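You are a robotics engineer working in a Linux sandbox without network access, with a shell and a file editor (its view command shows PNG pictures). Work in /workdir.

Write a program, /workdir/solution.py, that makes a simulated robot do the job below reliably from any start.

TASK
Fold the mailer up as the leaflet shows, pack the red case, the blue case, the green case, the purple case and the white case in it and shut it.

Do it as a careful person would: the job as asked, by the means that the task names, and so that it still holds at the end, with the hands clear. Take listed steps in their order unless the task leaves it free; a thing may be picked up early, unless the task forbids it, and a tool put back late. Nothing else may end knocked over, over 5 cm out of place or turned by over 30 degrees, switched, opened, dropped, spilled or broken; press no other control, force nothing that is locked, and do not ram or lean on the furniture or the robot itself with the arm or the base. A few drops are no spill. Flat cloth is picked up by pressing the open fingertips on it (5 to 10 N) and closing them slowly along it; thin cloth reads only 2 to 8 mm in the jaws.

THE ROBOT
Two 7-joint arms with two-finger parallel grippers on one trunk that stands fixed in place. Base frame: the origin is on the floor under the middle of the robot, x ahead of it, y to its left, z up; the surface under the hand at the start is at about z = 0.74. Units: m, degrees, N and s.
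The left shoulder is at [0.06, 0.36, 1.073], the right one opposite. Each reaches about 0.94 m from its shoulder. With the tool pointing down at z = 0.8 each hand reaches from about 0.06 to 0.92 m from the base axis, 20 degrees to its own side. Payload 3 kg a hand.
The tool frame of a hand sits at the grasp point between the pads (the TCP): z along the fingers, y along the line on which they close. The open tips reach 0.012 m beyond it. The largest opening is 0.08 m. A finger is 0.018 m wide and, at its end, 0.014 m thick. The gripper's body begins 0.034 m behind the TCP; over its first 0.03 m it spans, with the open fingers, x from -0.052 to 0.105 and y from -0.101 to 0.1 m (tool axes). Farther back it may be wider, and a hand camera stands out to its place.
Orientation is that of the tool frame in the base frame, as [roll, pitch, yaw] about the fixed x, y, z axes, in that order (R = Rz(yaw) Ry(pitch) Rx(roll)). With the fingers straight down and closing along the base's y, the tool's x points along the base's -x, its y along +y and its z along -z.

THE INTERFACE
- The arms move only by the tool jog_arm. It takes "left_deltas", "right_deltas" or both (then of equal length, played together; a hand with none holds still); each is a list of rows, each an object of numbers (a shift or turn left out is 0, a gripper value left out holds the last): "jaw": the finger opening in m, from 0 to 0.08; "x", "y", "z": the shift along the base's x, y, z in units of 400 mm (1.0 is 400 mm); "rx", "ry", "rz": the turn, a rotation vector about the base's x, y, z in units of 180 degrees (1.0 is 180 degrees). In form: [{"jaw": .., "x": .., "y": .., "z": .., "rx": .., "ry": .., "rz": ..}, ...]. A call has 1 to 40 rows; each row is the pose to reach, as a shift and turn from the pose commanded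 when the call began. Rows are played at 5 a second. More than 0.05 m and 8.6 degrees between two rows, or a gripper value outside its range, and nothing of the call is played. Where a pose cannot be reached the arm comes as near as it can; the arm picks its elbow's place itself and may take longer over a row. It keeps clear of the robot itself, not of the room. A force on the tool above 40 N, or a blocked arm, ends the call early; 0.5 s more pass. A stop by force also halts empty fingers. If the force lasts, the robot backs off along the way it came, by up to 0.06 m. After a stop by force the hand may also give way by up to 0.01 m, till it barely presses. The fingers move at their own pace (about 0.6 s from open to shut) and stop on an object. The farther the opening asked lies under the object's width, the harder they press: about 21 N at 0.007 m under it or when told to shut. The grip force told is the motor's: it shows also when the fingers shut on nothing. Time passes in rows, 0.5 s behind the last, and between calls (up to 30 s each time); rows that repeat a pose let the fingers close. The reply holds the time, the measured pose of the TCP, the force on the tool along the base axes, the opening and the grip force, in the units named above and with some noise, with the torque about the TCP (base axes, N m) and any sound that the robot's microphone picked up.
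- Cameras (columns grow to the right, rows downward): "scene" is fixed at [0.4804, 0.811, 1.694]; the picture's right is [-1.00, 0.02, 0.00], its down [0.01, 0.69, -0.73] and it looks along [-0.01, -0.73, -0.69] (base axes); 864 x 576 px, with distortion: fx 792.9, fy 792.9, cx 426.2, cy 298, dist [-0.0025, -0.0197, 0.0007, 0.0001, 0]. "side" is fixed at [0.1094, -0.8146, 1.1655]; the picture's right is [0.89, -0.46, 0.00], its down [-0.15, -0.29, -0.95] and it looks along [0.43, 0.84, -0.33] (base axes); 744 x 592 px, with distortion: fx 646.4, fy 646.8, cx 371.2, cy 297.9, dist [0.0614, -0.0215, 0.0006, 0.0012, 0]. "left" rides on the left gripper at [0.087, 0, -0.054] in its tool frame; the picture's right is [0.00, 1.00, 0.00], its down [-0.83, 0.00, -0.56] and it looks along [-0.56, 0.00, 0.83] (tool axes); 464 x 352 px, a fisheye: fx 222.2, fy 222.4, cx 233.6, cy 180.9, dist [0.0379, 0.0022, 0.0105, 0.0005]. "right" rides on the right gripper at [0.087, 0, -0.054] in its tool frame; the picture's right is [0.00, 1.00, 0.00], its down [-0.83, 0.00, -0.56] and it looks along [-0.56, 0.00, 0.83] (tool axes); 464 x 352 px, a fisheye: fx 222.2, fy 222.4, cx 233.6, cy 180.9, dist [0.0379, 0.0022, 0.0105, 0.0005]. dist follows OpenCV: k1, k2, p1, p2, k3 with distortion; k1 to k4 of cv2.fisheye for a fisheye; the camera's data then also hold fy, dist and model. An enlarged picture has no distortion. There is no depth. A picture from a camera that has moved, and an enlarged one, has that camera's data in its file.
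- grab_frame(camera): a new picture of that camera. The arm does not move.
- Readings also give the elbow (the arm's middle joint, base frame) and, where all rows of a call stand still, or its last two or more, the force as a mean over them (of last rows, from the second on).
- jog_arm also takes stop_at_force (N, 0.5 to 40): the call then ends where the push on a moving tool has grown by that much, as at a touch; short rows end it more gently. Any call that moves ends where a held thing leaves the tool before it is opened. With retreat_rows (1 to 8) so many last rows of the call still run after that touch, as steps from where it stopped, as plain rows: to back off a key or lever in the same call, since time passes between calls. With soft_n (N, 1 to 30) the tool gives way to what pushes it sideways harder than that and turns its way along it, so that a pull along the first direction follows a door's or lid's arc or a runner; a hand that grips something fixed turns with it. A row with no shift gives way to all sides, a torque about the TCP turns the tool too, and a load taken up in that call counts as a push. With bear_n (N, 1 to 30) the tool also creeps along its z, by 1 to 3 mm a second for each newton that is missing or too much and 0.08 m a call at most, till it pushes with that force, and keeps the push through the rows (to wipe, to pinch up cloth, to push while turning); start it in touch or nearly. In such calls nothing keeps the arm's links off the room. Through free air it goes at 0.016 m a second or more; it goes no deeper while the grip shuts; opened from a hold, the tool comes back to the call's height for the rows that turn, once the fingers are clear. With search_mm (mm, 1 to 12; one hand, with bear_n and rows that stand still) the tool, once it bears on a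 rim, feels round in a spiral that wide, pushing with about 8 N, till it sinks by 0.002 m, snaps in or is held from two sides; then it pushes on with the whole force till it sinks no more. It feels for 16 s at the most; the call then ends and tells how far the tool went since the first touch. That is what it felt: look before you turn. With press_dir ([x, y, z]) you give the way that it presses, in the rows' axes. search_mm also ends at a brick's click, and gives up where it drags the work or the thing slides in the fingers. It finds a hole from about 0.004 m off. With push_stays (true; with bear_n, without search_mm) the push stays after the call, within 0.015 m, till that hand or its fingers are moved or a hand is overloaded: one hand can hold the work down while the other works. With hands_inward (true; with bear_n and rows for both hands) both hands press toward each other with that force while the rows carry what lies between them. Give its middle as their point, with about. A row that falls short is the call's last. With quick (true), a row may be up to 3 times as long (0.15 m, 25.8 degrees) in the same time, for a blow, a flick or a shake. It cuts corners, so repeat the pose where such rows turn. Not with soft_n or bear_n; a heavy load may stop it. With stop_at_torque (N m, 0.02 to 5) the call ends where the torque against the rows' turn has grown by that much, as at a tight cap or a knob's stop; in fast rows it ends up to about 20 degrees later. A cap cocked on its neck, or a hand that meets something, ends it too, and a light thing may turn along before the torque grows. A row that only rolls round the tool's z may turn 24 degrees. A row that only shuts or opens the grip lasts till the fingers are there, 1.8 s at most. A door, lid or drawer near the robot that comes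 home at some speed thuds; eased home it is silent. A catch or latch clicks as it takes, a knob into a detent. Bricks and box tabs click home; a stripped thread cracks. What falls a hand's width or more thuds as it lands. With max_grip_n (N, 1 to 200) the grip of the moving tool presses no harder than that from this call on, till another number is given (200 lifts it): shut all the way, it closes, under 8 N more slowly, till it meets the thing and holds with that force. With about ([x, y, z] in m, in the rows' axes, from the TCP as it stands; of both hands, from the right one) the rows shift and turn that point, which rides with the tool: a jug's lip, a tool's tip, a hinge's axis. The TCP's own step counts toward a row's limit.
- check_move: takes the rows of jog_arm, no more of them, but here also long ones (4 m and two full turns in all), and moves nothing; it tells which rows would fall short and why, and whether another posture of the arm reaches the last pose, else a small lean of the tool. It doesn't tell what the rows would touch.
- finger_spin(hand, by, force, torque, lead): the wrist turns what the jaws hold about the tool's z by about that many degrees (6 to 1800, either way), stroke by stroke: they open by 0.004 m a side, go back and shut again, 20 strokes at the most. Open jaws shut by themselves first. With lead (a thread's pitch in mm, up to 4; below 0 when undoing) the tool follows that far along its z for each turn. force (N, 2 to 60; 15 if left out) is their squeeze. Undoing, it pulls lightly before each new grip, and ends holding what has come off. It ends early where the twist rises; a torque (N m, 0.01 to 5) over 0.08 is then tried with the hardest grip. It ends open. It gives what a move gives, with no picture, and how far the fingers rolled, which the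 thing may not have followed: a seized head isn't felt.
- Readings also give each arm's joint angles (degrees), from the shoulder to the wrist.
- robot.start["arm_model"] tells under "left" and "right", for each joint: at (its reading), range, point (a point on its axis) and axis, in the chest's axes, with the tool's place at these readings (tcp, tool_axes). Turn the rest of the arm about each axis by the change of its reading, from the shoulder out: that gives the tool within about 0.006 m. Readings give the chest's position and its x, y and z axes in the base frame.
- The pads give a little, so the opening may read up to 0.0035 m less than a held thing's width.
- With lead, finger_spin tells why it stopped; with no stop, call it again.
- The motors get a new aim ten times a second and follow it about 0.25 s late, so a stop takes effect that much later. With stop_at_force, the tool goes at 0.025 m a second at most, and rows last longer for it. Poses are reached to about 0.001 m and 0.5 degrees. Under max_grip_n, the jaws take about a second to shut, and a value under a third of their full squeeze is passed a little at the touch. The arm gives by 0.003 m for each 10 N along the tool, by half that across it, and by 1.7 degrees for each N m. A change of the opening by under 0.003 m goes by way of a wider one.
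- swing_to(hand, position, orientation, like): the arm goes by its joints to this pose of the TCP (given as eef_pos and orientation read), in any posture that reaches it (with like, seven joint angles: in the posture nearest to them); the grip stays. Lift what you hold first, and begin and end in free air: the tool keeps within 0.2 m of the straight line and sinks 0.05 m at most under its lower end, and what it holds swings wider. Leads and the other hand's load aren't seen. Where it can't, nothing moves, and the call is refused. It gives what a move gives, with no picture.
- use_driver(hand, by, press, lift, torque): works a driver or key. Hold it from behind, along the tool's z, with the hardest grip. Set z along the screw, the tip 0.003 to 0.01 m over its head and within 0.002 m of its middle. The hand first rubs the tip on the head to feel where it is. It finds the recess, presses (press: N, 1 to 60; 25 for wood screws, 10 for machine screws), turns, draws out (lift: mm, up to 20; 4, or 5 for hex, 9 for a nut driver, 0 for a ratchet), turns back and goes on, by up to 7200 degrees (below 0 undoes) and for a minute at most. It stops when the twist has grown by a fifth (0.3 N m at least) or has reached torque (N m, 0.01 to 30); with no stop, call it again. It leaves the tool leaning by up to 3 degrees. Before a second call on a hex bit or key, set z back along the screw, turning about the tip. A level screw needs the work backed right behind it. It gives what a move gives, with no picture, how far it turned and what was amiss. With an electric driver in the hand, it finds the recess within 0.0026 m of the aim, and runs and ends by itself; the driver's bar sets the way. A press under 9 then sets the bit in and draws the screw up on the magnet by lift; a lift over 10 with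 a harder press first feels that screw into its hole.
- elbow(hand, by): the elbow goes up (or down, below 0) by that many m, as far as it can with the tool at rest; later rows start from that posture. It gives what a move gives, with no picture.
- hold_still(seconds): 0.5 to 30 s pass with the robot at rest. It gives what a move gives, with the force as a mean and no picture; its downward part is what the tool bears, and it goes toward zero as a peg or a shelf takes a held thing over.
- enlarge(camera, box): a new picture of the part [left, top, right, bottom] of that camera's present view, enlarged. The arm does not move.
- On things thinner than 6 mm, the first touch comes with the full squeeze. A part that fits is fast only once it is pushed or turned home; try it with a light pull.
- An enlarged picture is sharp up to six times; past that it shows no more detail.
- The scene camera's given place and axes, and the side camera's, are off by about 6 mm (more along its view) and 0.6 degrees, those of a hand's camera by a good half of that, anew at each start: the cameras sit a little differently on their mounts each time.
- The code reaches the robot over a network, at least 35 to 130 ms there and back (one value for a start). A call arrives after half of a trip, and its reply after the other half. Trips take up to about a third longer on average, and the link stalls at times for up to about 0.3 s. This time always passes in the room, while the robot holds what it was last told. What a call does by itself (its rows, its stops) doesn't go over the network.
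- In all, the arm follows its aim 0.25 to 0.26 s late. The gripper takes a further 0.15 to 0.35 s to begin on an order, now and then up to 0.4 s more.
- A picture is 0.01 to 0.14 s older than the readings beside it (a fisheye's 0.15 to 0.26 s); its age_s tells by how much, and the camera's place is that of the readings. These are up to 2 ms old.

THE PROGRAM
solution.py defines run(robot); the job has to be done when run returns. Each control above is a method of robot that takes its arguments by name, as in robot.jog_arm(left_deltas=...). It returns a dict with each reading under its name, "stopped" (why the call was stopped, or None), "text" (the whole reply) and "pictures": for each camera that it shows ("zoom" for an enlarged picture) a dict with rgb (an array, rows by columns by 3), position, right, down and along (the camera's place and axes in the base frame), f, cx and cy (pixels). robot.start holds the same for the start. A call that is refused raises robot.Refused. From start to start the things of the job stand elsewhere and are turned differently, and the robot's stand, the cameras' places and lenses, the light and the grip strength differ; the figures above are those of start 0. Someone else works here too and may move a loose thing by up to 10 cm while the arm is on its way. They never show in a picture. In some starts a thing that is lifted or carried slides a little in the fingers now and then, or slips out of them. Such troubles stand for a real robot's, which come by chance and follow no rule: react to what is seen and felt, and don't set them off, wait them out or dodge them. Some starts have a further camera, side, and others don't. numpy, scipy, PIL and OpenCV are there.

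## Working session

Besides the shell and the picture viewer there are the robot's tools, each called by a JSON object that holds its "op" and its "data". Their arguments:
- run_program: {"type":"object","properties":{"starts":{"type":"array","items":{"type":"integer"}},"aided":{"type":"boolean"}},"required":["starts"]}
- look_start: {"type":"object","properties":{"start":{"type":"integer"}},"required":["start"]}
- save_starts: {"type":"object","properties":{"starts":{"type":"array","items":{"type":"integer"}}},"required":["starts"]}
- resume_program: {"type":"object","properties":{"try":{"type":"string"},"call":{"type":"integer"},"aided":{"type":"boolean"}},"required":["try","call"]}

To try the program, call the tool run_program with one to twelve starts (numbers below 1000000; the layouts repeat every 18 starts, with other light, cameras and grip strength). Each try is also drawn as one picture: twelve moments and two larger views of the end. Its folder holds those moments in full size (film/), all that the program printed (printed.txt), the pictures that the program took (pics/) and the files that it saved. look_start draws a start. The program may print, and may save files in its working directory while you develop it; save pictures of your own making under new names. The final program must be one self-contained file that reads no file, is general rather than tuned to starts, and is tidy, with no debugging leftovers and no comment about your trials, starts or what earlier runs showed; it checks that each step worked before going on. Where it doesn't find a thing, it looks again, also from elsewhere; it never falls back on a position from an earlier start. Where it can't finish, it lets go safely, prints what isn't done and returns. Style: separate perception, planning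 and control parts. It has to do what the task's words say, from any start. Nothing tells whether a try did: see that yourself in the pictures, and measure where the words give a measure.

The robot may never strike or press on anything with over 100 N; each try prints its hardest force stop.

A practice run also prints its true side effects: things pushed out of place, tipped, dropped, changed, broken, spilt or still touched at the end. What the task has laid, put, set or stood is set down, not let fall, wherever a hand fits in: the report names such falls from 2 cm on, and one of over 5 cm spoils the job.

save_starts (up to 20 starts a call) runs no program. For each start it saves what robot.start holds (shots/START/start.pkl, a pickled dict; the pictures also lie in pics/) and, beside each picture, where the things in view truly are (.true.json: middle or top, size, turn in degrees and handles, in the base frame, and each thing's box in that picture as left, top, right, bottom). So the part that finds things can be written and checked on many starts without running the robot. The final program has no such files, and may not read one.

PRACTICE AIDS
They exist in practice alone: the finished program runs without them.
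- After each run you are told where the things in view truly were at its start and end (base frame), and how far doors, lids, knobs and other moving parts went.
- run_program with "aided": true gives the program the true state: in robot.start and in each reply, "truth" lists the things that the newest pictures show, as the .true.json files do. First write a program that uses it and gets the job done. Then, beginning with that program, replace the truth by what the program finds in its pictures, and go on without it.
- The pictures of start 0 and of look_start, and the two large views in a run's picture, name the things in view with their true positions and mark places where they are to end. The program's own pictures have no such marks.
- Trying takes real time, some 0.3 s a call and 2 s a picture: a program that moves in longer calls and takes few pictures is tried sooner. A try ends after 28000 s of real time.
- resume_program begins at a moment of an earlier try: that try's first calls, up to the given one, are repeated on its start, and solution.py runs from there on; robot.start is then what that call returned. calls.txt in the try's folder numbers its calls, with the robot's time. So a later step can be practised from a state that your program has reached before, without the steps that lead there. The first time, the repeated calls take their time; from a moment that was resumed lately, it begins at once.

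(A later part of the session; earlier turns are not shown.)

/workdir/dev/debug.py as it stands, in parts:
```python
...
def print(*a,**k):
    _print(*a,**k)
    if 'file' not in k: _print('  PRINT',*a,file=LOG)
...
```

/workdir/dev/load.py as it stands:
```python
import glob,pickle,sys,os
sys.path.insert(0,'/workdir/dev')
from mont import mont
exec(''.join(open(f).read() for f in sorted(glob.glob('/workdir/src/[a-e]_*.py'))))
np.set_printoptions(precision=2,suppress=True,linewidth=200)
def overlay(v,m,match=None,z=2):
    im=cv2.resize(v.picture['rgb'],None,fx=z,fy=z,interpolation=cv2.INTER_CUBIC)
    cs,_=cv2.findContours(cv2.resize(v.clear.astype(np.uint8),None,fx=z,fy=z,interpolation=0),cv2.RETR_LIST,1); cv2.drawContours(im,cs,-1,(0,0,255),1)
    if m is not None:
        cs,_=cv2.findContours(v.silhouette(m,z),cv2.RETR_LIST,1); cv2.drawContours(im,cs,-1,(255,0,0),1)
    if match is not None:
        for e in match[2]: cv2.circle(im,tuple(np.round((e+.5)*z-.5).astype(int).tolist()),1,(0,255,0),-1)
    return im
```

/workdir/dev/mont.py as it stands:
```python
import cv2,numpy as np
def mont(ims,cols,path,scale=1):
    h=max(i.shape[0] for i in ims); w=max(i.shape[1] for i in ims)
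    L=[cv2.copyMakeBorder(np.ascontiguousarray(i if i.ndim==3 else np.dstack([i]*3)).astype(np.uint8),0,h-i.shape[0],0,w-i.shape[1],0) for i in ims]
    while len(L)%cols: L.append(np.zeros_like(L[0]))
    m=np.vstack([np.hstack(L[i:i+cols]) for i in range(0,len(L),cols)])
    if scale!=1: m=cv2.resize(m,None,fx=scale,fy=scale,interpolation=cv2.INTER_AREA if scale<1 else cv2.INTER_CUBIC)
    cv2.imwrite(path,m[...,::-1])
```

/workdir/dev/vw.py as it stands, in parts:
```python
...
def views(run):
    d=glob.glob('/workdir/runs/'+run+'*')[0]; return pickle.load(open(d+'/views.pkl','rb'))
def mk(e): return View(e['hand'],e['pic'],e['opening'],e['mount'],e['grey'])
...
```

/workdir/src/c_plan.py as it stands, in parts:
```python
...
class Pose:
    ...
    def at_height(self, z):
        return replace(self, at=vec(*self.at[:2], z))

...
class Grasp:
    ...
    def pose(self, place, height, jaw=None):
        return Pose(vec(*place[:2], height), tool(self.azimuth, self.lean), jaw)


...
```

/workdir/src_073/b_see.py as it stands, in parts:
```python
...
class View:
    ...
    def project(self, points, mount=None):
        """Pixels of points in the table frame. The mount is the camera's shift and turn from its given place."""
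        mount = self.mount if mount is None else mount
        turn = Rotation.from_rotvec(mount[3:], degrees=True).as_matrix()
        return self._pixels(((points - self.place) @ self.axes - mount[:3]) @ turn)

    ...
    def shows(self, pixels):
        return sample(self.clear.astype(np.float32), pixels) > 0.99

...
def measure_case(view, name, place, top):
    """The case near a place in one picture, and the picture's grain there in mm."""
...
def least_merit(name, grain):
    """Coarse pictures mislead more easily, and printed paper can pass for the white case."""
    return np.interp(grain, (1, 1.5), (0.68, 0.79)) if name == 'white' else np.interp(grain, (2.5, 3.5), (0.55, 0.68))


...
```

```bash
cd /workdir && ./lg 077_start27 1; ./lg 077_start27 2;  ./lg 077_start27 3 | head -30; ./lg 077_start30 1;  ./lg 077_start30 2;./lg 077_start30 3 | head -50
```

```text
== 077_start27
#### 1 folding up the sides (call 9, 10 s)
  CASES  purple:[ 477. -196.] m0.78 e0.2 a-1
12 22s move_case<park |r 477,-195.9,21.8 F-0,-0,0 j52.1/0 p[0 0 9] t0 | 
13 23s grip<move_case |r 476,-195.9,21.7 F-0,0,0 j36.3/41 p[0 0 9] t0 | 
14 24s move_case<park |r 477,-196.4,67.4 F0,-0,-0 j36.3/41 p[0 0 8] t0 | 
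15 26s move_case<park |r 434,-204.2,67.2 F1,0,-1 j36.3/42 p[-1  0  8] t0 | 
16 28s lower_case<move_case |r 434,-203.4,27.2 F-1,-0,-0 j36.3/41 p[-1  0  8] t0 | 
17 31s lower_case<move_case |r 434,-204.4,21.8 F0,0,-0 j36.3/41 p[-1  0  9] t0 |  touch
18 32s grip<release_case |r 434,-204.4,21.8 F-0,0,0 j44.1/0 p[-1  0  9] t0 | 
19 34s release_case<move_case |r 434,-203.8,85.0 F1,-1,0 j44.1/0 p[-1  0 72] t0 | 
21 40s swing_elbow<pin J[[-29, 36, 62, 120, -35, 44, -49], [22, -14, -6, 156, -2, 38, -72]] | 
23 44s descend<lower |l -64,-0.1,21.3 F0,0,0 j56.0/0 | 
24 46s feel_for<touch |l -64,-0.2,16.4 F0,1,-0 j56.0/0 |  touch
25 48s hold_down<hold_down |l -64,0.1,15.9 F-4,-8,25 j56.2/0 | 
27 53s descend<lower |l y0.0 F31 |r 148,0.0,17.5 F0,-0,1 j0.1/32 | 
28 55s feel_for<touch |l y-0.1 F30 |r 148,-0.9,12.6 F0,-1,1 j0.1/32 |  touch
29 58s pry_up<fold_panel |l y-0.1 F29 |r 143,-0.7,12.5 F7,0,1 j0.1/32 | 
30 60s pry_up<fold_panel |l y-0.1 F29 |r 143,-0.7,12.5 F11,-0,2 j0.1/32 | 
31 65s pry_up<fold_panel |l y0.4 F30 |r 131,-0.4,39.6 F11,-2,6 j0.1/32 | s+=44 M0.2,1.0,-102 t0
32 67s pry_up<fold_panel |l y-0.2 F29 |r 147,-0.0,34.2 F1,-1,-0 j0.1/32 | s+=17
33 68s fold_panel<fold_sides |l y-0.1 F29 |r 146,-0.6,13.8 F-0,-0,0 j0.1/31 | 
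34 73s fold_panel<fold_sides |l y0.1 F29 |r 102,-0.9,41.8 F3,1,-0 j0.1/31 | s+=101
35 76s fold_panel<fold_sides |l y-0.2 F28 |r 82,-0.3,30.7 F15,-4,16 j0.1/32 | s+=147 fe+=-27 be+=-27
36 88s wait<fold_panel |l y2.1 F28 |r y2.1 F9 | s+=157 fe+=-68 be+=-68
37 91s fold_panel<fold_sides |l y0.0 F28 |r 127,-0.1,63.3 F0,0,0 j0.1/32 | s+=94 fe+=-38 be+=-38
38 92s let_go<fold_sides |l y49.4 F27 |r 518,-137.5,109.7 F-0,-0,0 j0.1/32 | 
42 97s swing_elbow<raise_elbows J[[8, 20, 18, 120, -9, 42, -59], [20, 16, 2, 124, 0, 40, -68]] | 
  FIT 2v matched 0.99 cpu 2.5 err [-0.   0.8  0.1] s+=98/94 fe+=-41/-38 be+=-39/-38
44 105s swing_elbow<pin J[[1, 12, 18, 125, -5, 44, -68], [-36, 29, 65, 129, -34, 37, -26]] | 
46 109s descend<lower |r -64,0.1,20.7 F-0,-1,1 j55.9/0 | 
47 111s feel_for<touch |r -64,-0.2,16.5 F-0,-0,1 j55.9/0 |  touch
48 114s hold_down<hold_down |r -64,0.0,16.0 F-6,-5,25 j55.9/0 | 
50 119s descend<lower |l 148,0.7,16.8 F-0,-0,0 j0.0/28 |r y-0.1 F29 | 
51 121s feel_for<touch |l 149,0.3,12.6 F0,0,1 j0.0/29 |r y0.1 F29 |  touch
52 123s pry_up<fold_panel |l 142,0.2,12.5 F3,0,0 j0.0/28 |r y-0.1 F28 | 
53 125s pry_up<fold_panel |l 141,0.2,12.5 F10,-1,1 j0.0/28 |r y-0.1 F28 | 
54 126s pry_up<fold_panel |l 141,0.2,12.5 F12,-1,1 j0.0/28 |r y-0.1 F28 | 
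55 133s pry_up<fold_panel |l 125,0.1,38.3 F0,1,0 j0.0/29 |r y0.1 F28 | s-=12
56 134s pry_up<fold_panel |l 147,-0.5,33.2 F-0,-1,0 j0.0/28 |r y-0.1 F28 | 
57 136s fold_panel<fold_sides |l 145,0.1,13.9 F-0,-1,0 j0.0/28 |r y-0.2 F28 | 
58 140s fold_panel<fold_sides |l 100,-0.9,41.7 F4,-0,1 j0.0/28 |r y-0.1 F28 | s-=101
59 144s fold_panel<fold_sides |l 81,-0.2,31.1 F12,-8,16 j0.0/29 |r y-0.0 F26 | s-=146 fe-=-23 be-=-23
60 156s wait<fold_panel |l y1.7 F9 |r y1.5 F27 | s-=155 fe-=-62 be-=-62 M0.4,2.2,-102 t0
61 159s fold_panel<fold_sides |l 126,-0.7,64.6 F1,0,-0 j0.0/29 |r y0.1 F27 | s-=92 fe-=-34 be-=-34
62 160s let_go<fold_sides |l 570,111.2,109.3 F0,-0,0 j0.0/29 |r y-76.0 F28 | 
66 165s swing_elbow<raise_elbows J[[6, 20, 20, 120, -10, 42, -58], [0, 17, 22, 124, -10, 41, -62]] | 
  FIT 2v matched 0.99 cpu 2.7 err [ 0.1  0.7 -0.2] s-=95/92 fe-=-35/-34 be-=-35/-34
== 077_start27
#### 2 bringing the mailer to the edge of the table (call 66, 165 s)
67 170s make_way<go_to_station |l -211,-4.0,199.2 F1,1,0 j79.7/0 | 
69 176s descend<lower |r 98,0.3,28.1 F0,-0,0 j25.5/0 | 
70 179s grip<slide_mailer |r 98,0.3,27.9 F-0,-0,0 j3.1/17 | s+=90
71 181s slide_mailer<go_to_station |r 111,-42.7,27.8 F1,-1,-1 j3.1/17 |  M16.4,-63.1,-90 t0
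72 183s grip<slide_mailer |r 111,-42.6,27.8 F0,-0,-0 j25.8/0 | 
  FIT 2v matched 0.97 cpu 0.2 err [-0.4  0.2 -0.2] 
== 077_start27
#### 3 folding in the ears (call 75, 187 s)
77 192s swing_elbow<pin J[[-36, 27, 70, 134, -32, 36, -33], [1, 2, 19, 138, -1, 40, -70]] | 
79 196s descend<lower |l -64,-0.3,20.6 F1,0,0 j44.0/0 | 
80 198s feel_for<touch |l -64,0.1,16.5 F-0,0,0 j44.0/0 |  touch
81 201s hold_down<hold_down |l -64,0.3,16.0 F-4,-5,22 j43.9/1 | 
83 204s descend<lower |l y0.2 F25 |r 124,-41.9,48.5 F-0,0,1 j35.6/0 | s+=86 touch
  PRINT Looking again: something was in the way of the fingers
84 206s let_go<fold_ears |l y47.9 F22 |r 438,-140.1,109.8 F0,-0,-0 j11.6/0 | 
88 211s swing_elbow<raise_elbows J[[5, 11, 23, 132, -7, 37, -57], [2, 8, 23, 135, -5, 37, -62]] | 
  FIT 2v matched 0.96 cpu 2.3 err [-0.7 -0.1 -0.2] s+=92/86 fe+=-42/-36 be+=-39/-38
90 218s swing_elbow<pin J[[-36, 27, 70, 134, -32, 36, -33], [-2, 2, 21, 138, -1, 40, -70]] | 
92 222s descend<lower |l -65,-0.5,20.4 F-0,-1,0 j43.7/0 | 
93 224s feel_for<touch |l -64,-0.3,16.5 F-0,-1,0 j43.7/0 |  touch
94 227s hold_down<hold_down |l -64,-0.3,16.0 F-5,-5,22 j44.0/0 | 
96 231s descend<lower |l y-0.1 F23 |r 125,-41.0,46.9 F0,-1,1 j32.6/0 | s+=83 fe+=-35 touch
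  PRINT Looking again: something was in the way of the fingers
97 233s let_go<fold_ears |l y47.9 F24 |r 438,-141.4,109.6 F1,-1,0 j0.3/0 | 
101 238s swing_elbow<raise_elbows J[[5, 11, 22, 133, -7, 37, -57], [0, 9, 25, 135, -6, 37, -61]] | 
  FIT 2v matched 0.95 cpu 2.0 err [ 0.5  1.  -0.1] s+=90/83 fe+=-40/-35 be+=-40/-38
103 244s swing_elbow<pin J[[-36, 27, 70, 134, -32, 36, -34], [-4, 2, 23, 138, -2, 40, -69]] | 
105 248s descend<lower |l -64,-0.8,21.6 F-0,0,-1 j44.1/0 | 
106 250s feel_for<touch |l -65,0.0,16.4 F0,0,0 j44.1/0 |  touch
107 253s hold_down<hold_down |l -64,0.3,15.7 F-4,-5,22 j44.0/1 | 
109 257s descend<lower |l y0.3 F25 |r 124,-41.9,46.3 F0,-0,-1 j35.1/0 | fe+=-38 touch
  PRINT Looking again: something was in the way of the fingers
110 258s let_go<fold_ears |l y49.3 F22 |r 439,-139.2,110.2 F0,0,1 j11.4/0 | 
114 263s swing_elbow<raise_elbows J[[5, 11, 22, 132, -7, 37, -58], [-2, 9, 27, 135, -7, 37, -60]] | 
  FIT 2v matched 0.95 cpu 2.5 err [-0.3  0.4 -0. ] s+=88/82 fe+=-42/-38 be+=-39/-38
116 270s swing_elbow<pin J[[-36, 26, 69, 134, -31, 36, -34], [-6, 2, 25, 138, -2, 40, -69]] | 
== 077_start30
#### 1 folding up the sides (call 9, 11 s)
11 19s swing_elbow<pin J[[-52, 29, 68, 131, -32, 39, -43], [-12, 31, 45, 106, -27, 54, -45]] | 
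13 23s descend<lower |l -64,-0.1,21.6 F1,-0,-0 j56.0/0 | 
14 25s feel_for<touch |l -64,-0.4,16.5 F-0,-0,0 j56.0/0 |  touch
15 27s hold_down<hold_down |l -64,-0.2,16.0 F-4,-7,25 j56.0/0 | 
17 32s descend<lower |l y-0.3 F28 |r 149,1.3,18.3 F-0,0,0 j0.0/31 | 
18 34s feel_for<touch |l y-0.4 F29 |r 147,-0.3,13.0 F-0,0,-0 j0.0/31 |  touch
19 36s pry_up<fold_panel |l y-0.3 F28 |r 141,-0.6,12.5 F4,-1,3 j0.0/32 | 
20 38s pry_up<fold_panel |l y-0.3 F28 |r 141,-0.6,12.5 F10,-1,2 j0.0/31 | 
21 39s pry_up<fold_panel |l y-0.3 F28 |r 141,-0.5,12.5 F13,-3,5 j0.0/31 | 
22 45s pry_up<fold_panel |l y-0.0 F27 |r 124,-0.3,38.0 F-0,-0,-1 j0.0/31 | s+=6 M-1.4,0.9,-82 t0
23 46s pry_up<fold_panel |l y-0.4 F28 |r 146,-0.1,32.7 F-0,0,-0 j0.0/31 | 
24 48s fold_panel<fold_sides |l y-0.3 F28 |r 144,-0.3,12.9 F0,0,-0 j0.0/32 | 
25 52s fold_panel<fold_sides |l y0.4 F27 |r 99,-0.3,40.7 F3,0,1 j0.0/31 | s+=102
26 55s fold_panel<fold_sides |l y-0.2 F29 |r 81,0.5,30.4 F13,-5,15 j0.0/32 | s+=146 fe+=-25 be+=-25
27 68s wait<fold_panel |l y2.1 F30 |r y2.7 F10 | s+=157 fe+=-68 be+=-68
28 70s fold_panel<fold_sides |l y-0.2 F30 |r 126,-2.0,62.5 F0,-0,-0 j0.0/31 | s+=94 fe+=-38 be+=-38
29 72s let_go<fold_sides |l y192.6 F30 |r 599,3.8,108.6 F0,1,0 j0.0/31 | 
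33 76s swing_elbow<raise_elbows J[[-12, 18, 22, 122, -10, 41, -73], [-2, 39, 41, 97, -30, 55, -39]] | 
  FIT 2v matched 0.99 cpu 2.7 err [-0.1 -0.7 -0.1] s+=96/94 fe+=-39/-38 be+=-39/-38
35 83s swing_elbow<pin J[[-17, 13, 22, 123, -8, 45, -80], [-10, 50, 58, 98, -42, 54, -38]] | 
37 87s descend<lower |r -65,0.5,21.7 F0,0,0 j56.0/0 | 
38 89s feel_for<touch |r -64,1.6,16.4 F-0,1,0 j55.9/0 |  touch
39 91s hold_down<hold_down |r -63,2.5,16.1 F-5,-6,24 j55.3/0 |  M1.5,1.3,-81 t0
41 96s descend<lower |l 146,-0.6,17.9 F0,1,0 j0.2/33 |r y1.7 F29 | 
42 98s feel_for<touch |l 148,-1.0,13.0 F-0,0,-1 j0.2/32 |r y1.7 F28 |  touch
43 101s pry_up<fold_panel |l 143,-0.4,12.8 F7,2,-0 j0.2/33 |r y1.7 F28 | 
44 102s pry_up<fold_panel |l 143,-0.3,13.6 F10,1,-0 j0.2/33 |r y1.9 F28 | 
45 103s pry_up<fold_panel |l 142,-0.6,13.3 F14,1,0 j0.2/32 |r y1.7 F28 | 
46 109s pry_up<fold_panel |l 131,-0.1,40.1 F11,-1,6 j0.2/32 |r y1.9 F28 | s-=44
47 110s pry_up<fold_panel |l 147,-0.4,34.4 F-1,-1,-0 j0.2/32 |r y1.6 F28 | s-=18
48 112s fold_panel<fold_sides |l 147,-0.9,14.6 F0,-1,-1 j0.2/32 |r y1.7 F29 | 
49 116s fold_panel<fold_sides |l 102,-0.1,42.0 F4,-0,-0 j0.2/32 |r y1.7 F28 | s-=101
50 119s fold_panel<fold_sides |l 81,-0.3,30.9 F13,-3,17 j0.2/33 |r y1.7 F28 | s-=148 fe-=-29 be-=-29
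51 132s wait<fold_panel |l y2.4 F9 |r y4.3 F29 | s-=158 fe-=-70 be-=-70
52 134s fold_panel<fold_sides |l 126,0.1,64.7 F1,0,-0 j0.2/32 |r y1.8 F28 | s-=94 fe-=-39 be-=-39
53 137s let_go<fold_sides |l 566,254.4,108.3 F1,1,0 j0.2/33 |r y67.4 F28 |  M586.0,131.0,-81 t0
57 142s swing_elbow<raise_elbows J[[-11, 18, 22, 122, -10, 42, -74], [23, 33, 12, 97, -8, 50, -52]] | 
  FIT 2v matched 0.99 cpu 2.7 err [-0.3 -0.2 -0.2] s-=97/94 fe-=-40/-39 be-=-41/-39
== 077_start30
#### 2 bringing the mailer to the edge of the table (call 57, 142 s)
58 147s make_way<go_to_station |r 224,9.1,199.1 F-0,0,-0 j79.9/0 | 
60 153s descend<lower |l -99,-0.3,28.1 F-1,0,-1 j26.1/0 | 
61 156s grip<slide_mailer |l -99,-0.2,28.1 F0,0,0 j2.9/18 | s-=90 M-3.2,0.8,-81 t0
62 159s slide_mailer<go_to_station |l -87,-86.0,28.4 F1,1,-0 j2.9/17 |  M8.5,-100.2,-90 t0
63 160s grip<slide_mailer |l -86,-85.2,28.3 F-0,0,-0 j25.5/0 | 
  FIT 2v matched 0.92 cpu 0.3 err [-0.  -0.7  0.3] 
== 077_start30
#### 3 folding in the ears (call 66, 164 s)
68 170s swing_elbow<pin J[[-64, 20, 83, 144, -24, 33, -51], [17, 11, 14, 126, -4, 43, -56]] | 
70 174s descend<lower |l -64,-1.0,19.2 F0,-0,-0 j44.1/0 | 
71 176s feel_for<touch |l -65,-0.0,16.5 F-1,-0,1 j44.1/0 |  touch
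72 178s hold_down<hold_down |l -65,0.2,15.8 F-2,-5,22 j44.4/1 | 
74 182s descend<lower |l y0.1 F24 |r 124,-41.4,23.9 F1,0,-0 j0.0/33 | 
75 184s fold_ear<fold_ears |l y0.1 F24 |r 124,-96.6,24.3 F-0,-0,-0 j0.0/33 | fe+=-23
76 189s fold_ear<fold_ears |l y1.2 F25 |r 78,-50.6,24.3 F-1,-1,0 j0.0/33 | s+=82 fe+=148 M-2.1,2.5,-89 t0
77 193s wait<fold_ear |l y1.8 F24 | 
78 196s fold_ear<fold_ears |l y-0.0 F23 |r 70,-83.2,72.9 F-1,-0,-1 j0.0/32 | fe+=85
80 200s descend<lower |l y-0.0 F25 |r 124,41.1,25.0 F-1,-1,0 j0.0/32 | 
81 202s fold_ear<fold_ears |l y-0.0 F24 |r 126,95.8,24.1 F0,0,1 j0.0/32 | be+=-25
82 207s fold_ear<fold_ears |l y-0.0 F24 |r 77,49.7,23.7 F-1,0,-1 j0.0/32 | be+=156
83 212s wait<fold_ear |l y1.7 F24 | 
84 214s fold_ear<fold_ears |l y-0.0 F24 |r 70,80.9,73.8 F-0,0,-1 j0.0/32 | s+=80 be+=90
86 218s descend<lower |l y-0.0 F24 |r 125,-1.2,37.9 F0,0,-0 j0.0/33 | 
87 221s right_side<fold_ears |l y-0.0 F23 |r 104,-0.3,38.3 F1,-0,-0 j0.0/33 | s+=92 touch
88 222s right_side<fold_ears |l y-0.0 F24 |r 117,0.7,61.0 F0,-0,-1 j0.0/32 | 
89 223s let_go<fold_ears |l y168.8 F23 |r 491,-14.7,110.3 F-0,1,1 j0.0/33 | 
93 228s swing_elbow<raise_elbows J[[-5, 6, 20, 140, -3, 35, -73], [23, 18, 13, 121, -6, 41, -50]] | 
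  FIT 2v matched 0.92 cpu 1.8 err [ 0.2 -1.3  0.5] fe+=87/85 be+=95/90
95 234s swing_elbow<pin J[[-8, 0, 17, 141, 0, 39, -81], [-16, 35, 60, 120, -36, 42, -27]] | 
97 238s descend<lower |r -65,-0.3,20.7 F0,0,0 j43.7/0 | 
98 240s feel_for<touch |r -64,0.5,16.5 F0,0,-0 j43.7/0 |  touch
99 243s hold_down<hold_down |r -64,1.0,16.0 F-6,-5,22 j44.3/1 | 
101 246s descend<lower |l 125,-42.8,47.8 F-1,0,0 j35.3/0 |r y0.7 F25 | s-=86 fe-=-37 touch
  PRINT Looking again: something was in the way of the fingers
102 248s let_go<fold_ears |l 445,230.0,111.1 F1,-0,1 j0.0/4 |r y41.2 F23 | 
106 253s swing_elbow<raise_elbows J[[-6, 5, 21, 140, -3, 36, -73], [15, 20, 21, 120, -10, 42, -48]] | 
  FIT 2v matched 0.93 cpu 2.2 err [-0.1 -1.   0.5] fe-=-39/-37 be-=-41/-39
108 259s swing_elbow<pin J[[-9, 0, 18, 140, 0, 40, -81], [-17, 34, 60, 121, -36, 41, -26]] | 
110 263s descend<lower |r -64,0.4,21.5 F0,1,0 j43.9/0 | 
111 265s feel_for<touch |r -64,0.7,16.3 F0,-0,1 j43.9/0 |  touch
112 267s hold_down<hold_down |r -63,1.0,15.8 F-6,-4,22 j44.1/0 | 
114 271s descend<lower |l 126,-43.4,46.7 F-1,1,-0 j35.7/0 |r y1.0 F26 | s-=84 touch
  PRINT Looking again: something was in the way of the fingers
115 273s let_go<fold_ears |l 444,227.6,112.7 F0,0,-0 j11.7/0 |r y41.8 F26 | 
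119 278s swing_elbow<raise_elbows J[[-8, 6, 23, 139, -3, 36, -73], [16, 20, 20, 120, -10, 42, -48]] | 
  FIT 2v matched 0.91 cpu 3.1 err [-0.1 -0.4  0.4] fe-=-39/-37 be-=-41/-39
121 285s swing_elbow<pin J[[-11, 0, 20, 140, 0, 40, -82], [-17, 34, 61, 121, -36, 42, -26]] | 
123 289s descend<lower |r -64,0.4,21.1 F0,0,-0 j43.9/0 | 
124 291s feel_for<touch |r -65,-0.3,16.5 F0,0,-0 j43.9/0 |  touch
125 293s hold_down<hold_down |r -64,0.1,15.9 F-6,-6,22 j43.5/0 | 
127 297s descend<lower |l 125,-43.3,46.0 F0,1,0 j27.1/0 |r y0.2 F24 | s-=82 touch
  PRINT Looking again: something was in the way of the fingers
128 300s let_go<fold_ears |l 447,230.2,110.2 F-0,0,-1 j0.0/0 |r y42.0 F28 | 
132 305s swing_elbow<raise_elbows J[[-10, 6, 24, 139, -4, 36, -73], [15, 20, 20, 120, -10, 42, -48]] | 
  FIT 2v matched 0.93 cpu 2.8 err [-0.2 -0.5  0.3] fe-=-37/-36 be-=-41/-39
134 312s swing_elbow<pin J[[-13, 0, 21, 140, 0, 40, -82], [-16, 34, 60, 120, -36, 42, -26]] | 
```

```bash
cd /workdir && ./lg 077_start27 3 xxx | head -22; ./lg 077_start24 3 xxx | head -40
```

```text
== 077_start27
#### 3 folding in the ears (call 75, 187 s)
76 190s travel<travel |l -64,-0.4,168.8 F0,-0,0 j44.0/0 |r 179,43.6,199.7 F1,0,0 j79.8/0 | 
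77 192s swing_elbow<pin J[[-36, 27, 70, 134, -32, 36, -33], [1, 2, 19, 138, -1, 40, -70]] | 
78 194s travel<travel |l -65,-0.7,59.1 F1,-1,-1 j44.0/0 | 
79 196s descend<lower |l -64,-0.3,20.6 F1,0,0 j44.0/0 | 
80 198s feel_for<touch |l -64,0.1,16.5 F-0,0,0 j44.0/0 |  touch
81 201s hold_down<hold_down |l -64,0.3,16.0 F-4,-5,22 j43.9/1 | 
82 203s travel<travel |l y0.2 F24 |r 123,-43.0,58.3 F0,0,1 j56.0/0 | 
83 204s descend<lower |l y0.2 F25 |r 124,-41.9,48.5 F-0,0,1 j35.6/0 | s+=86 touch
  PRINT Looking again: something was in the way of the fingers
84 206s let_go<fold_ears |l y47.9 F22 |r 438,-140.1,109.8 F0,-0,-0 j11.6/0 | 
85 209s travel<views |l -130,42.6,167.6 F-0,0,0 j80.0/0 |r 131,44.1,170.4 F0,1,-0 j79.7/0 | 
88 211s swing_elbow<raise_elbows J[[5, 11, 23, 132, -7, 37, -57], [2, 8, 23, 135, -5, 37, -62]] | 
  FIT 2v matched 0.96 cpu 2.3 err [-0.7 -0.1 -0.2] s+=92/86 fe+=-42/-36 be+=-39/-38
89 216s travel<travel |l -65,-1.0,169.5 F1,-0,0 j43.7/0 |r 180,44.7,199.7 F0,-0,0 j79.7/0 | 
90 218s swing_elbow<pin J[[-36, 27, 70, 134, -32, 36, -33], [-2, 2, 21, 138, -1, 40, -70]] | 
91 220s travel<travel |l -65,-0.3,56.8 F0,0,0 j43.7/0 | 
92 222s descend<lower |l -65,-0.5,20.4 F-0,-1,0 j43.7/0 | 
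93 224s feel_for<touch |l -64,-0.3,16.5 F-0,-1,0 j43.7/0 |  touch
94 227s hold_down<hold_down |l -64,-0.3,16.0 F-5,-5,22 j44.0/0 | 
95 229s travel<travel |l y-0.1 F25 |r 125,-40.7,58.6 F-0,0,0 j53.2/0 | 
== 077_start24
#### 3 folding in the ears (call 111, 264 s)
112 266s travel<travel |l -65,1.0,169.5 F0,-0,0 j49.9/0 |r 181,38.9,200.1 F1,-0,0 j80.0/0 | 
113 268s swing_elbow<pin J[[-35, 31, 65, 128, -34, 39, -36], [8, 10, 12, 127, -3, 44, -68]] | 
114 270s travel<travel |l -64,0.6,57.2 F-0,-0,0 j44.2/0 | 
115 272s descend<lower |l -64,-0.9,21.4 F0,-1,-0 j44.2/0 | 
116 275s feel_for<touch |l -65,-0.7,16.3 F-0,-1,0 j44.2/0 |  touch
117 277s hold_down<hold_down |l -64,-0.4,15.8 F-4,-6,22 j43.8/0 | 
118 280s travel<travel |l y-0.5 F25 |r 124,-42.7,57.6 F-1,1,1 j0.0/19 | 
119 282s descend<lower |l y-0.6 F24 |r 124,-42.1,24.9 F-0,1,-1 j0.0/19 | 
120 283s fold_ear<fold_ears |l y-0.6 F24 |r 124,-95.9,24.3 F0,0,0 j0.0/19 | fe+=-23
121 288s fold_ear<fold_ears |l y1.4 F23 |r 78,-49.5,24.0 F-0,-1,1 j0.0/19 | s+=84 fe+=148 M-1.0,4.8,-87 t0
122 293s wait<fold_ear |l y2.1 F23 | 
123 295s fold_ear<fold_ears |l y-0.8 F23 |r 70,-82.6,73.5 F-0,-1,-0 j0.0/18 | fe+=85
124 298s travel<travel |l y-0.7 F23 |r 125,40.9,58.7 F-0,-0,-1 j0.0/19 | 
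125 300s descend<lower |l y-0.7 F23 |r 125,41.7,23.9 F-0,-0,-1 j0.0/19 | 
126 301s fold_ear<fold_ears |l y-0.7 F23 |r 124,96.1,23.9 F1,-1,-0 j0.0/19 | be+=-24
127 306s fold_ear<fold_ears |l y-0.8 F23 |r 79,49.7,24.0 F-1,1,-1 j0.0/19 | s+=81 be+=161
128 311s wait<fold_ear |l y1.8 F23 | 
129 313s fold_ear<fold_ears |l y-0.8 F23 |r 70,82.9,74.3 F-0,-1,1 j0.0/19 | be+=92
130 316s travel<travel |l y-0.7 F26 |r 125,0.1,57.6 F-0,-0,-1 j0.0/19 | 
131 317s descend<lower |l y-0.7 F23 |r 124,0.1,38.8 F-1,-0,-0 j0.0/19 | 
132 320s right_side<fold_ears |l y-0.7 F24 |r 105,-0.5,38.0 F1,-0,0 j0.0/18 | s+=92 touch
133 321s right_side<fold_ears |l y-0.7 F23 |r 117,-0.2,61.9 F-0,0,0 j0.0/18 | 
134 323s let_go<fold_ears |l y69.1 F23 |r 537,-111.6,109.2 F0,-0,-1 j0.0/19 | 
135 325s travel<views |l -130,44.9,165.8 F0,0,0 j79.9/0 |r 131,40.7,169.2 F0,1,-0 j79.7/0 | 
138 327s swing_elbow<raise_elbows J[[2, 17, 21, 124, -10, 40, -59], [13, 16, 11, 124, -5, 41, -62]] | 
  FIT 2v matched 0.99 cpu 2.9 err [-0.8 -0.2  0.6] fe+=87/85 be+=92/92
139 333s travel<travel |l 181,47.0,200.2 F0,-0,-0 j79.9/0 |r -65,-0.8,170.7 F1,0,0 j44.2/0 | 
140 335s swing_elbow<pin J[[-3, 10, 21, 128, -5, 43, -68], [-32, 32, 64, 125, -34, 41, -40]] | 
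141 337s travel<travel |r -65,-0.4,58.1 F-1,-0,0 j44.2/0 | 
142 339s descend<lower |r -64,0.1,20.5 F0,0,-0 j44.2/0 | 
143 341s feel_for<touch |r -64,0.3,16.5 F-0,0,1 j44.2/0 |  touch
144 344s hold_down<hold_down |r -64,0.7,16.0 F-4,-6,22 j44.6/1 | 
145 346s travel<travel |l 125,-42.1,58.7 F0,0,0 j32.2/0 |r y0.8 F25 | 
146 348s descend<lower |l 125,-41.2,24.0 F1,-0,0 j0.0/0 |r y0.4 F24 | 
147 350s fold_ear<fold_ears |l 125,-96.9,24.0 F-0,1,-0 j0.0/0 |r y0.4 F24 | fe-=-21
148 355s fold_ear<fold_ears |l 79,-49.9,24.4 F0,0,0 j0.0/0 |r y0.6 F24 | s-=83 fe-=152
149 359s wait<fold_ear |r y2.0 F23 | 
150 361s fold_ear<fold_ears |l 70,-83.4,73.6 F1,0,-1 j0.0/0 |r y0.5 F23 | fe-=88
```

```bash
cd /workdir && ./lg 077_start33 5 xxx | head -60; cat dev/vw.py | head -60; ls dev x
```

```text
== 077_start33
#### 5 folding the wings (call 182, 431 s)
183 434s travel<travel |l -63,-32.0,91.9 F-1,0,0 j80.0/0 |r 171,58.7,265.1 F-0,-1,-0 j79.8/0 |  left hand OOR: row 1 (row 1: joint 5, 6 at its end (1 is at the shoulder);
  PRINT Looking again: a pose was out of reach
184 435s travel<views |l -63,-32.6,100.0 F0,0,-1 j80.0/0 |r 171,58.8,265.5 F0,-0,2 j79.8/0 |  left hand OOR: row 1 (row 1: joint 5, 6 at its end (1 is at the shoulder); s
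  FIT 2v matched 0.99 cpu 0.9 err [-0.2  0.2 -0.5] w+=3/0
  CASES  blue:[614. 264.] m0.72 e0.8 a-8
187 437s travel<travel |l -63,-34.0,104.7 F-0,-1,-0 j80.0/0 |r 171,58.0,265.4 F-1,0,0 j79.8/0 |  left hand OOR: row 1 (row 1: joint 5, 6 at its end (1 is at the shoulder)
  PRINT Looking again: a pose was out of reach
188 438s travel<views |l -64,-35.5,113.8 F0,-1,0 j80.0/0 |r 171,57.8,265.5 F-0,-1,-1 j79.8/0 |  left hand OOR: row 1 (row 1: joint 5, 6 at its end (1 is at the shoulder);
  FIT 2v matched 0.95 cpu 1.3 err [ 0.1  0.4 -0.5] w+=3/0
  CASES  blue:[614. 264.] m0.71 e0.8 a-8
191 441s travel<travel |l -65,-36.6,120.4 F0,-0,0 j80.0/0 |r 171,57.4,265.5 F-0,0,-0 j79.8/0 |  left hand OOR: row 1 (row 1: joint 5, 6 at its end (1 is at the shoulder);
  PRINT Looking again: a pose was out of reach
192 442s travel<views |l -65,-37.5,124.4 F0,-1,-0 j80.0/0 |r 171,57.6,265.3 F0,1,0 j79.8/0 |  left hand OOR: row 1 (row 1: joint 5, 6 at its end (1 is at the shoulder); s
  FIT 2v matched 0.98 cpu 1.0 err [ 0.1  0.5 -0.5] w+=3/0
  CASES  blue:[614. 265.] m0.72 e0.4 a-9
195 444s travel<travel |l -66,-37.8,128.4 F-0,-1,0 j80.0/0 |r 171,57.4,265.5 F0,0,1 j79.8/0 |  left hand OOR: row 1 (row 1: joint 5, 6 at its end (1 is at the shoulder); 
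  PRINT Looking again: a pose was out of reach
196 445s travel<views |l -67,-38.8,132.8 F0,-0,0 j80.0/0 |r 171,57.3,265.6 F-0,-1,0 j79.8/0 |  left hand OOR: row 1 (row 1: joint 5, 6 at its end (1 is at the shoulder); 
  FIT 2v matched 0.99 cpu 1.0 err [-0.1  0.6 -0.4] w+=1/0
  CASES  blue:[614. 264.] m0.73 e0.6 a-7
199 448s travel<travel |l -66,-38.9,136.3 F-0,-0,1 j80.0/0 |r 171,57.3,265.5 F-0,0,-0 j79.8/0 |  left hand OOR: row 1 (row 1: joint 5, 6 at its end (1 is at the shoulder)
  PRINT Looking again: a pose was out of reach
200 449s travel<views |l -67,-39.7,140.7 F-1,1,-0 j80.0/0 |r 171,57.2,265.6 F0,0,-0 j79.8/0 |  left hand OOR: row 1 (row 1: joint 5, 6 at its end (1 is at the shoulder); 
  FIT 2v matched 0.98 cpu 1.1 err [ 0.1  0.7 -0.5] w+=0/0
  CASES  blue:[615. 264.] m0.73 e0.9 a-5
203 451s travel<travel |l -68,-41.0,148.0 F-1,-1,0 j80.0/0 |  left hand OOR: row 1 (row 1: joint 5, 6 at its end (1 is at the shoulder); short by 0.02 m and 1.0 degrees)
  PRINT Looking again: a pose was out of reach
204 452s travel<views |l -68,-41.6,151.2 F0,1,1 j80.0/0 |r 172,57.2,265.5 F0,0,-0 j79.8/0 |  left hand OOR: row 1 (row 1: joint 5, 6 at its end (1 is at the shoulder); sh
207 457s swing_elbow<raise_elbows J[[37, -6, -2, 160, -1, 19, -55], [30, -5, 0, 135, 0, 50, -59]] | 
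  FIT 2v matched 0.98 cpu 0.9 err [-0.3  0.5 -0.5] w+=2/0
  CASES  blue:[614. 264.] m0.72 e0.6 a-8
from load import *
def views(run):
    d=glob.glob('/workdir/runs/'+run+'*')[0]; return pickle.load(open(d+'/views.pkl','rb'))
def mk(e): return View(e['hand'],e['pic'],e['opening'],e['mount'],e['grey'])
TN={'front wall':'front wall','wall top':'wall top','inner wall':'inner wall','back wall':'back wall','lid':'lid','flap':'lid flap'}
for _s,_w in ((1,'right'),(-1,'left')):
    TN.update({f'side{_s:+}':_w+' side',f'front ear{_s:+}':_w+' front ear',f'back ear{_s:+}':_w+' back ear',f'wing{_s:+}':_w+' lid wing'})
def true(e):
    T=e['T']; m=T['mailer']; return Mailer(vec(*np.array(m['centre'][:2])*1000,m['yaw']),{k:T['mailer '+v]['now'] for k,v in TN.items() if 'mailer '+v in T})
if __name__=='__main__':
    V=views(sys.argv[1]); ns=[int(x) for x in sys.argv[2:]]
    if not ns: print([(e['n'],e['hand'][0]) for e in V])
    else: mont([e['pic']['rgb'] for e in V if e['n'] in ns],2 if len(ns)<5 else 3,'../v/m.png',1.5 if len(ns)<3 else 1.2 if len(ns)<5 else 1)
dev:
debug.py
e1.py
e10.py
e11.py
e12.py
e13.py
e14.py
e15.py
e16.py
e17.py
e18.py
e19.py
e2.py
e20.py
e21.py
e22.py
e23.py
e24.py
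e25.py
e26.py
e27.py
e28.py
e29.py
e3.py
e30.py
e31.py
e32.py
e4.py
e5.py
e6.py
e7.py
e8.py
e9.py
ed.py
g1.py
g2.py
lay.py
lib.py
load.py
mont.py
rect.py
steps.py
t1.py
t2.py
t3.py
t4.py
t5.py
t6.py
t7.py
vw.py
wt.py

x:
d1.py
f1.py
near.py
near2.py
```

```bash
cd /workdir && ./lg 077_start33 4 xxx | tail -32 | cut -c1-200; grep -n "179 427s" runs/077_start33*/log.txt; ./lg 077_start32 4 xxx | head -12; python3 - <<'E'
import pickle
s=pickle.load(open('/workdir/shots/0/start.pkl','rb'))
import pprint; pprint.pprint(s['arm_model'],width=200)
E
```

```text
150 364s travel<travel |l 63,-176.1,59.1 F0,-0,1 j27.8/0 |r y85.1 F24 | 
151 367s descend<lower |l 63,-179.0,-4.1 F0,-0,-1 j27.8/0 |r y85.0 F24 | 
152 372s raise_front<fold_front |l 62,-165.4,-5.2 F0,-1,-0 j27.8/0 |r y84.9 F24 |  touch
153 378s raise_front<fold_front |l 62,-145.9,50.3 F1,-3,-1 j27.9/0 |r y86.0 F22 | fw=29 wt=10 iw=8
154 382s raise_front<fold_front |l 61,-80.2,79.7 F-1,-2,-1 j27.9/0 |r y85.0 F22 | fw=89 wt=7 iw=6 fe-=90 M1.1,1.4,-92 t0
155 388s wait<raise_front |r y86.7 F22 | 
156 390s raise_front<fold_front |l 61,-67.9,76.1 F1,-4,3 j27.6/0 |r y85.0 F23 | fw=91 wt=18 iw=12 fe-=98
157 392s raise_front<fold_front |l 61,-57.6,68.3 F-0,-3,2 j27.6/0 |r y84.9 F24 | wt=39
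158 394s raise_front<fold_front |l 61,-53.4,61.8 F1,-7,12 j27.3/0 |r y84.9 F25 | wt=51 fe-=95
159 395s raise_front<fold_front |l 61,-49.9,50.2 F-0,1,6 j28.1/1 |r y84.9 F25 | wt=80 iw=10 fe-=90
160 397s raise_front<fold_front |l 62,-46.8,55.9 F0,-1,2 j34.5/0 |r y85.0 F23 | wt=66 iw=6
161 399s press_inner_wall<fold_front |l 61,-43.7,48.8 F-0,-0,4 j34.5/0 |r y84.9 F22 | wt=85 iw=8
162 401s press_inner_wall<fold_front |l 62,-41.5,42.9 F-0,-1,5 j34.5/0 |r y84.9 F22 | wt=98 iw=10
163 402s press_inner_wall<fold_front |l 62,-41.2,39.5 F1,-0,7 j34.4/0 |r y84.9 F22 | iw=16
164 404s press_inner_wall<fold_front |l 61,-41.0,36.0 F1,-0,8 j34.5/0 |r y84.9 F22 | iw=22
165 406s press_inner_wall<fold_front |l 61,-41.2,28.9 F0,1,5 j30.3/2 |r y84.8 F22 | iw=36
166 408s press_inner_wall<fold_front |l 61,-41.3,22.9 F-0,2,5 j30.4/1 |r y84.9 F22 | iw=43
167 409s press_inner_wall<fold_front |l 61,-41.4,20.3 F-0,2,4 j30.4/1 |r y84.9 F22 | iw=46
168 411s squeeze_front<fold_front |l 61,-43.8,18.8 F-0,3,2 j26.8/2 |r y84.8 F22 | iw=53
169 413s squeeze_front<fold_front |l 61,-45.7,19.0 F-3,3,2 j24.2/11 |r y84.7 F22 | fw=89 iw=57
170 414s squeeze_front<fold_front |l 60,-46.7,19.8 F-3,4,2 j22.1/19 |r y84.9 F22 | wt=93 iw=65
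171 415s squeeze_front<fold_front |l 60,-48.4,19.9 F-3,5,3 j18.0/21 |r y84.9 F22 | wt=81 iw=83
172 417s squeeze_front<fold_front |l 61,-51.9,20.5 F-0,1,6 j8.9/34 |r y85.1 F24 | wt=72 iw=109
173 419s fold_front |l y-51.9 F4 |r -171,58.8,164.6 F-1,1,-1 j79.8/0 | 
174 421s latch_front<fold_front |l 61,-52.0,19.8 F-1,1,11 j9.4/15 | wt=78 iw=103
175 422s latch_front<fold_front |l 61,-51.9,19.4 F-1,-2,14 j9.5/14 | wt=81 iw=100 heard: click, click
176 423s latch_front<fold_front |l 61,-51.9,19.4 F1,-0,4 j9.5/14 | 
177 424s grip<latch_front |l 61,-52.0,17.8 F0,0,1 j24.6/0 | 
178 426s latch_front<fold_front |l 61,-27.9,23.3 F-0,0,-0 j80.0/0 | 
179 427s travel<views |l -64,-28.7,83.1 F1,-0,-0 j80.0/0 |r 169,60.4,237.5 F-0,0,-1 j79.8/0 |  left hand OOR: row 2 (row 2: joint 5, 6 at its end (1 is at the shoulder); 
182 431s swing_elbow<raise_elbows J[[49, 30, -18, 119, -163, -33, 108], [31, -3, 0, 137, 0, 46, -58]] | 
  FIT 2v matched 0.99 cpu 1.5 err [-0.9  0.2 -0.6] fw=89/89 wt=80/80 iw=97/98
177:179 427s travel<views |l -64,-28.7,83.1 F1,-0,-0 j80.0/0 |r 169,60.4,237.5 F-0,0,-1 j79.8/0 |  left hand OOR: row 2 (row 2: joint 5, 6 at its end (1 is at the shoulder); short by 0.014 m and 1.0 degrees)
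== 077_start32
#### 4 folding and latching the front wall (call 142, 348 s)
143 352s travel<travel |l -66,84.4,169.5 F1,0,0 j79.4/0 |r 180,34.0,199.6 F0,-0,0 j79.5/0 | 
144 354s swing_elbow<pin J[[-18, 36, 59, 117, -37, 43, -25], [-1, -6, 12, 148, 2, 38, -80]] | 
145 356s travel<travel |l -64,84.2,57.4 F-0,0,-1 j79.4/0 | 
146 358s descend<lower |l -65,84.9,21.3 F0,0,1 j79.4/0 | 
147 360s feel_for<touch |l -65,86.2,16.4 F-1,0,0 j79.4/0 |  touch
148 362s hold_down<hold_down |l -64,86.4,16.0 F-4,-3,21 j79.3/0 | 
149 367s travel<travel |l y86.3 F23 |r 71,-159.8,172.2 F0,0,0 j27.7/0 |  right hand OOR: row 8 (row 8: joint 2, 4 at its end (1 is at the shoulder); short by 0.019 m and 
  PRINT Looking again: a pose was out of reach
150 368s let_go<fold_front |l y-26.5 F23 |r 290,-176.5,172.2 F-0,0,0 j27.7/0 | 
151 370s travel<views |l -130,-30.9,166.0 F-0,-1,-0 j79.4/0 | 
{'left': {'at': [12.76, 13.74, 4.23, 101.35, -1.11, 64.94, 17.36],
          'axis': [[0.0, 0.0, -1.0], [0.2209, 0.9753, 0.0], [-0.2317, 0.0525, -0.9714], [0.2901, 0.9568, -0.0175], [-0.8647, 0.2699, 0.4235], [0.298, 0.9546, 0.0], [-0.0001, 0.0, 1.0]],
          'point': [[0.06, 0.36, 0.0], [0.06, 0.36, 0.0], [0.1332, 0.3434, 0.307], [0.2098, 0.3198, 0.2874], [0.5757, 0.2073, 0.1995], [0.5757, 0.2073, 0.1995], [0.6597, 0.1811, 0.0925]],
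          'range': [[-164.0, 164.0], [-99.0, 99.0], [-164.0, 164.0], [6.0, 174.0], [-164.0, 164.0], [-33.0, 179.0], [-209.0, 119.0]],
          'slides': [False, False, False, False, False, False, False],
          'tcp': [0.6597, 0.1811, -0.0075],
          'tool_axes': [[-1.0, -0.0004, -0.0001], [-0.0004, 1.0, 0.0], [0.0001, 0.0, -1.0]]},
 'right': {'at': [-2.7, -7.36, 0.68, 133.18, 0.1, 54.19, -2.11],
           'axis': [[0.0, 0.0, 1.0], [0.0471, 0.9989, 0.0], [-0.128, 0.006, 0.9918], [0.0353, 0.9994, -0.0015], [0.8104, -0.0295, -0.5852], [0.0364, 0.9993, -0.0001], [-0.0001, -0.0001, -1.0]],
           'point': [[0.06, -0.36, 0.0], [0.06, -0.36, 0.0], [0.0195, -0.3581, 0.3134], [0.1013, -0.361, 0.324], [0.4607, -0.3739, 0.1661], [0.4607, -0.3739, 0.1661], [0.5487, -0.3771, 0.0591]],
           'range': [[-164.0, 164.0], [-99.0, 99.0], [-164.0, 164.0], [6.0, 174.0], [-164.0, 164.0], [-33.0, 179.0], [-209.0, 119.0]],
           'slides': [False, False, False, False, False, False, False],
           'tcp': [0.5487, -0.3771, -0.0409],
           'tool_axes': [[-1.0, -0.0004, 0.0001], [-0.0004, 1.0, -0.0001], [-0.0001, -0.0001, -1.0]]}}
```

```bash
cd /workdir && cat dev/load.py; cd dev && python3 vw.py 077_start34 && cat > t8.py <<'E'
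from vw import *
V=views('077_start34')
T=V[-1]['T']; t=T['white case']; print(t['centre'],t['yaw'])
p=np.array(t['centre'][:2])*1000
for e in V:
    v=mk(e); c,g=measure_case(v,'white',p,26); px=v.project(at_height(p[None],26))
    print(e['n'],e['hand'],v.place.round(),px.round(),v.shows(px[None]),c.pose.round(1),round(c.merit,2),round(g,2),least_merit('white',g).round(2))
E
python3 t8.py
```

```text
import glob,pickle,sys,os
sys.path.insert(0,'/workdir/dev')
from mont import mont
exec(''.join(open(f).read() for f in sorted(glob.glob('/workdir/src/[a-e]_*.py'))))
np.set_printoptions(precision=2,suppress=True,linewidth=200)
def overlay(v,m,match=None,z=2):
    im=cv2.resize(v.picture['rgb'],None,fx=z,fy=z,interpolation=cv2.INTER_CUBIC)
    cs,_=cv2.findContours(cv2.resize(v.clear.astype(np.uint8),None,fx=z,fy=z,interpolation=0),cv2.RETR_LIST,1); cv2.drawContours(im,cs,-1,(0,0,255),1)
    if m is not None:
        cs,_=cv2.findContours(v.silhouette(m,z),cv2.RETR_LIST,1); cv2.drawContours(im,cs,-1,(255,0,0),1)
    if match is not None:
        for e in match[2]: cv2.circle(im,tuple(np.round((e+.5)*z-.5).astype(int).tolist()),1,(0,255,0),-1)
    return im
[(2, 'l'), (3, 'r'), (5, 'l'), (6, 'r'), (8, 'l'), (9, 'r'), (11, 'l'), (12, 'r'), (14, 'l'), (15, 'r'), (17, 'l'), (18, 'r'), (20, 'l'), (21, 'r'), (23, 'l'), (24, 'r')]
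[0.83, -0.117, 0.753] 29.0
2 left [507. 149. 399.] [[120. 248.]] [[False]] [ 830. -117.  -29.] 0.0 3.8 0.79
3 right [ 507. -150.  400.] [[249. 254.]] [[ True]] [ 826.  -114.5   29. ] 0.64 2.96 0.79
5 left [477. 231. 203.] [[ 62. 276.]] [[ True]] [ 821.5 -115.    29. ] 0.36 7.06 0.79
6 right [477. -29. 203.] [[182. 293.]] [[ True]] [ 828.  -116.5   30. ] 0.68 4.19 0.79
8 left [624. 317. 224.] [[331. 298.]] [[False]] [ 830. -117.   28.] 0.0 6.17 0.79
9 right [ 625. -114.  224.] [[37. 72.]] [[False]] [ 826.5 -118.5   29. ] 0.05 1.87 0.79
11 left [628. 315. 224.] [[329. 299.]] [[False]] [ 830. -117.   31.] 0.0 6.09 0.79
12 right [ 628. -116.  224.] [[37. 69.]] [[False]] [ 827.5 -115.    29. ] 0.44 1.83 0.79
14 left [507. 149. 400.] [[119. 246.]] [[False]] [ 830. -117.  -28.] 0.0 3.8 0.79
15 right [ 507. -149.  401.] [[250. 252.]] [[ True]] [ 830.5 -117.    29. ] 0.65 2.96 0.79
17 left [614. 308. 253.] [[ 14. 203.]] [[ True]] [ 832.5 -120.    30. ] 0.62 5.55 0.79
18 right [ 614. -111.  255.] [[230. 215.]] [[ True]] [ 829.5 -117.    29. ] 0.79 1.96 0.79
20 left [473. 308. 252.] [[ 46. 251.]] [[ True]] [ 830.  -118.5   31. ] 0.29 7.16 0.79
21 right [ 475. -111.  254.] [[231. 269.]] [[ True]] [ 831. -117.   28.] 0.66 3.53 0.79
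23 left [344. 309. 253.] [[ 72. 282.]] [[False]] [ 830. -117.   34.] 0.0 9.31 0.79
24 right [ 344. -110.  255.] [[231. 299.]] [[ True]] [ 833. -117.   30.] 0.44 5.69 0.79
```

```bash
cd /workdir/dev && python3 vw.py 077_start34 3 9 18 21
```

```text
(no output)
```

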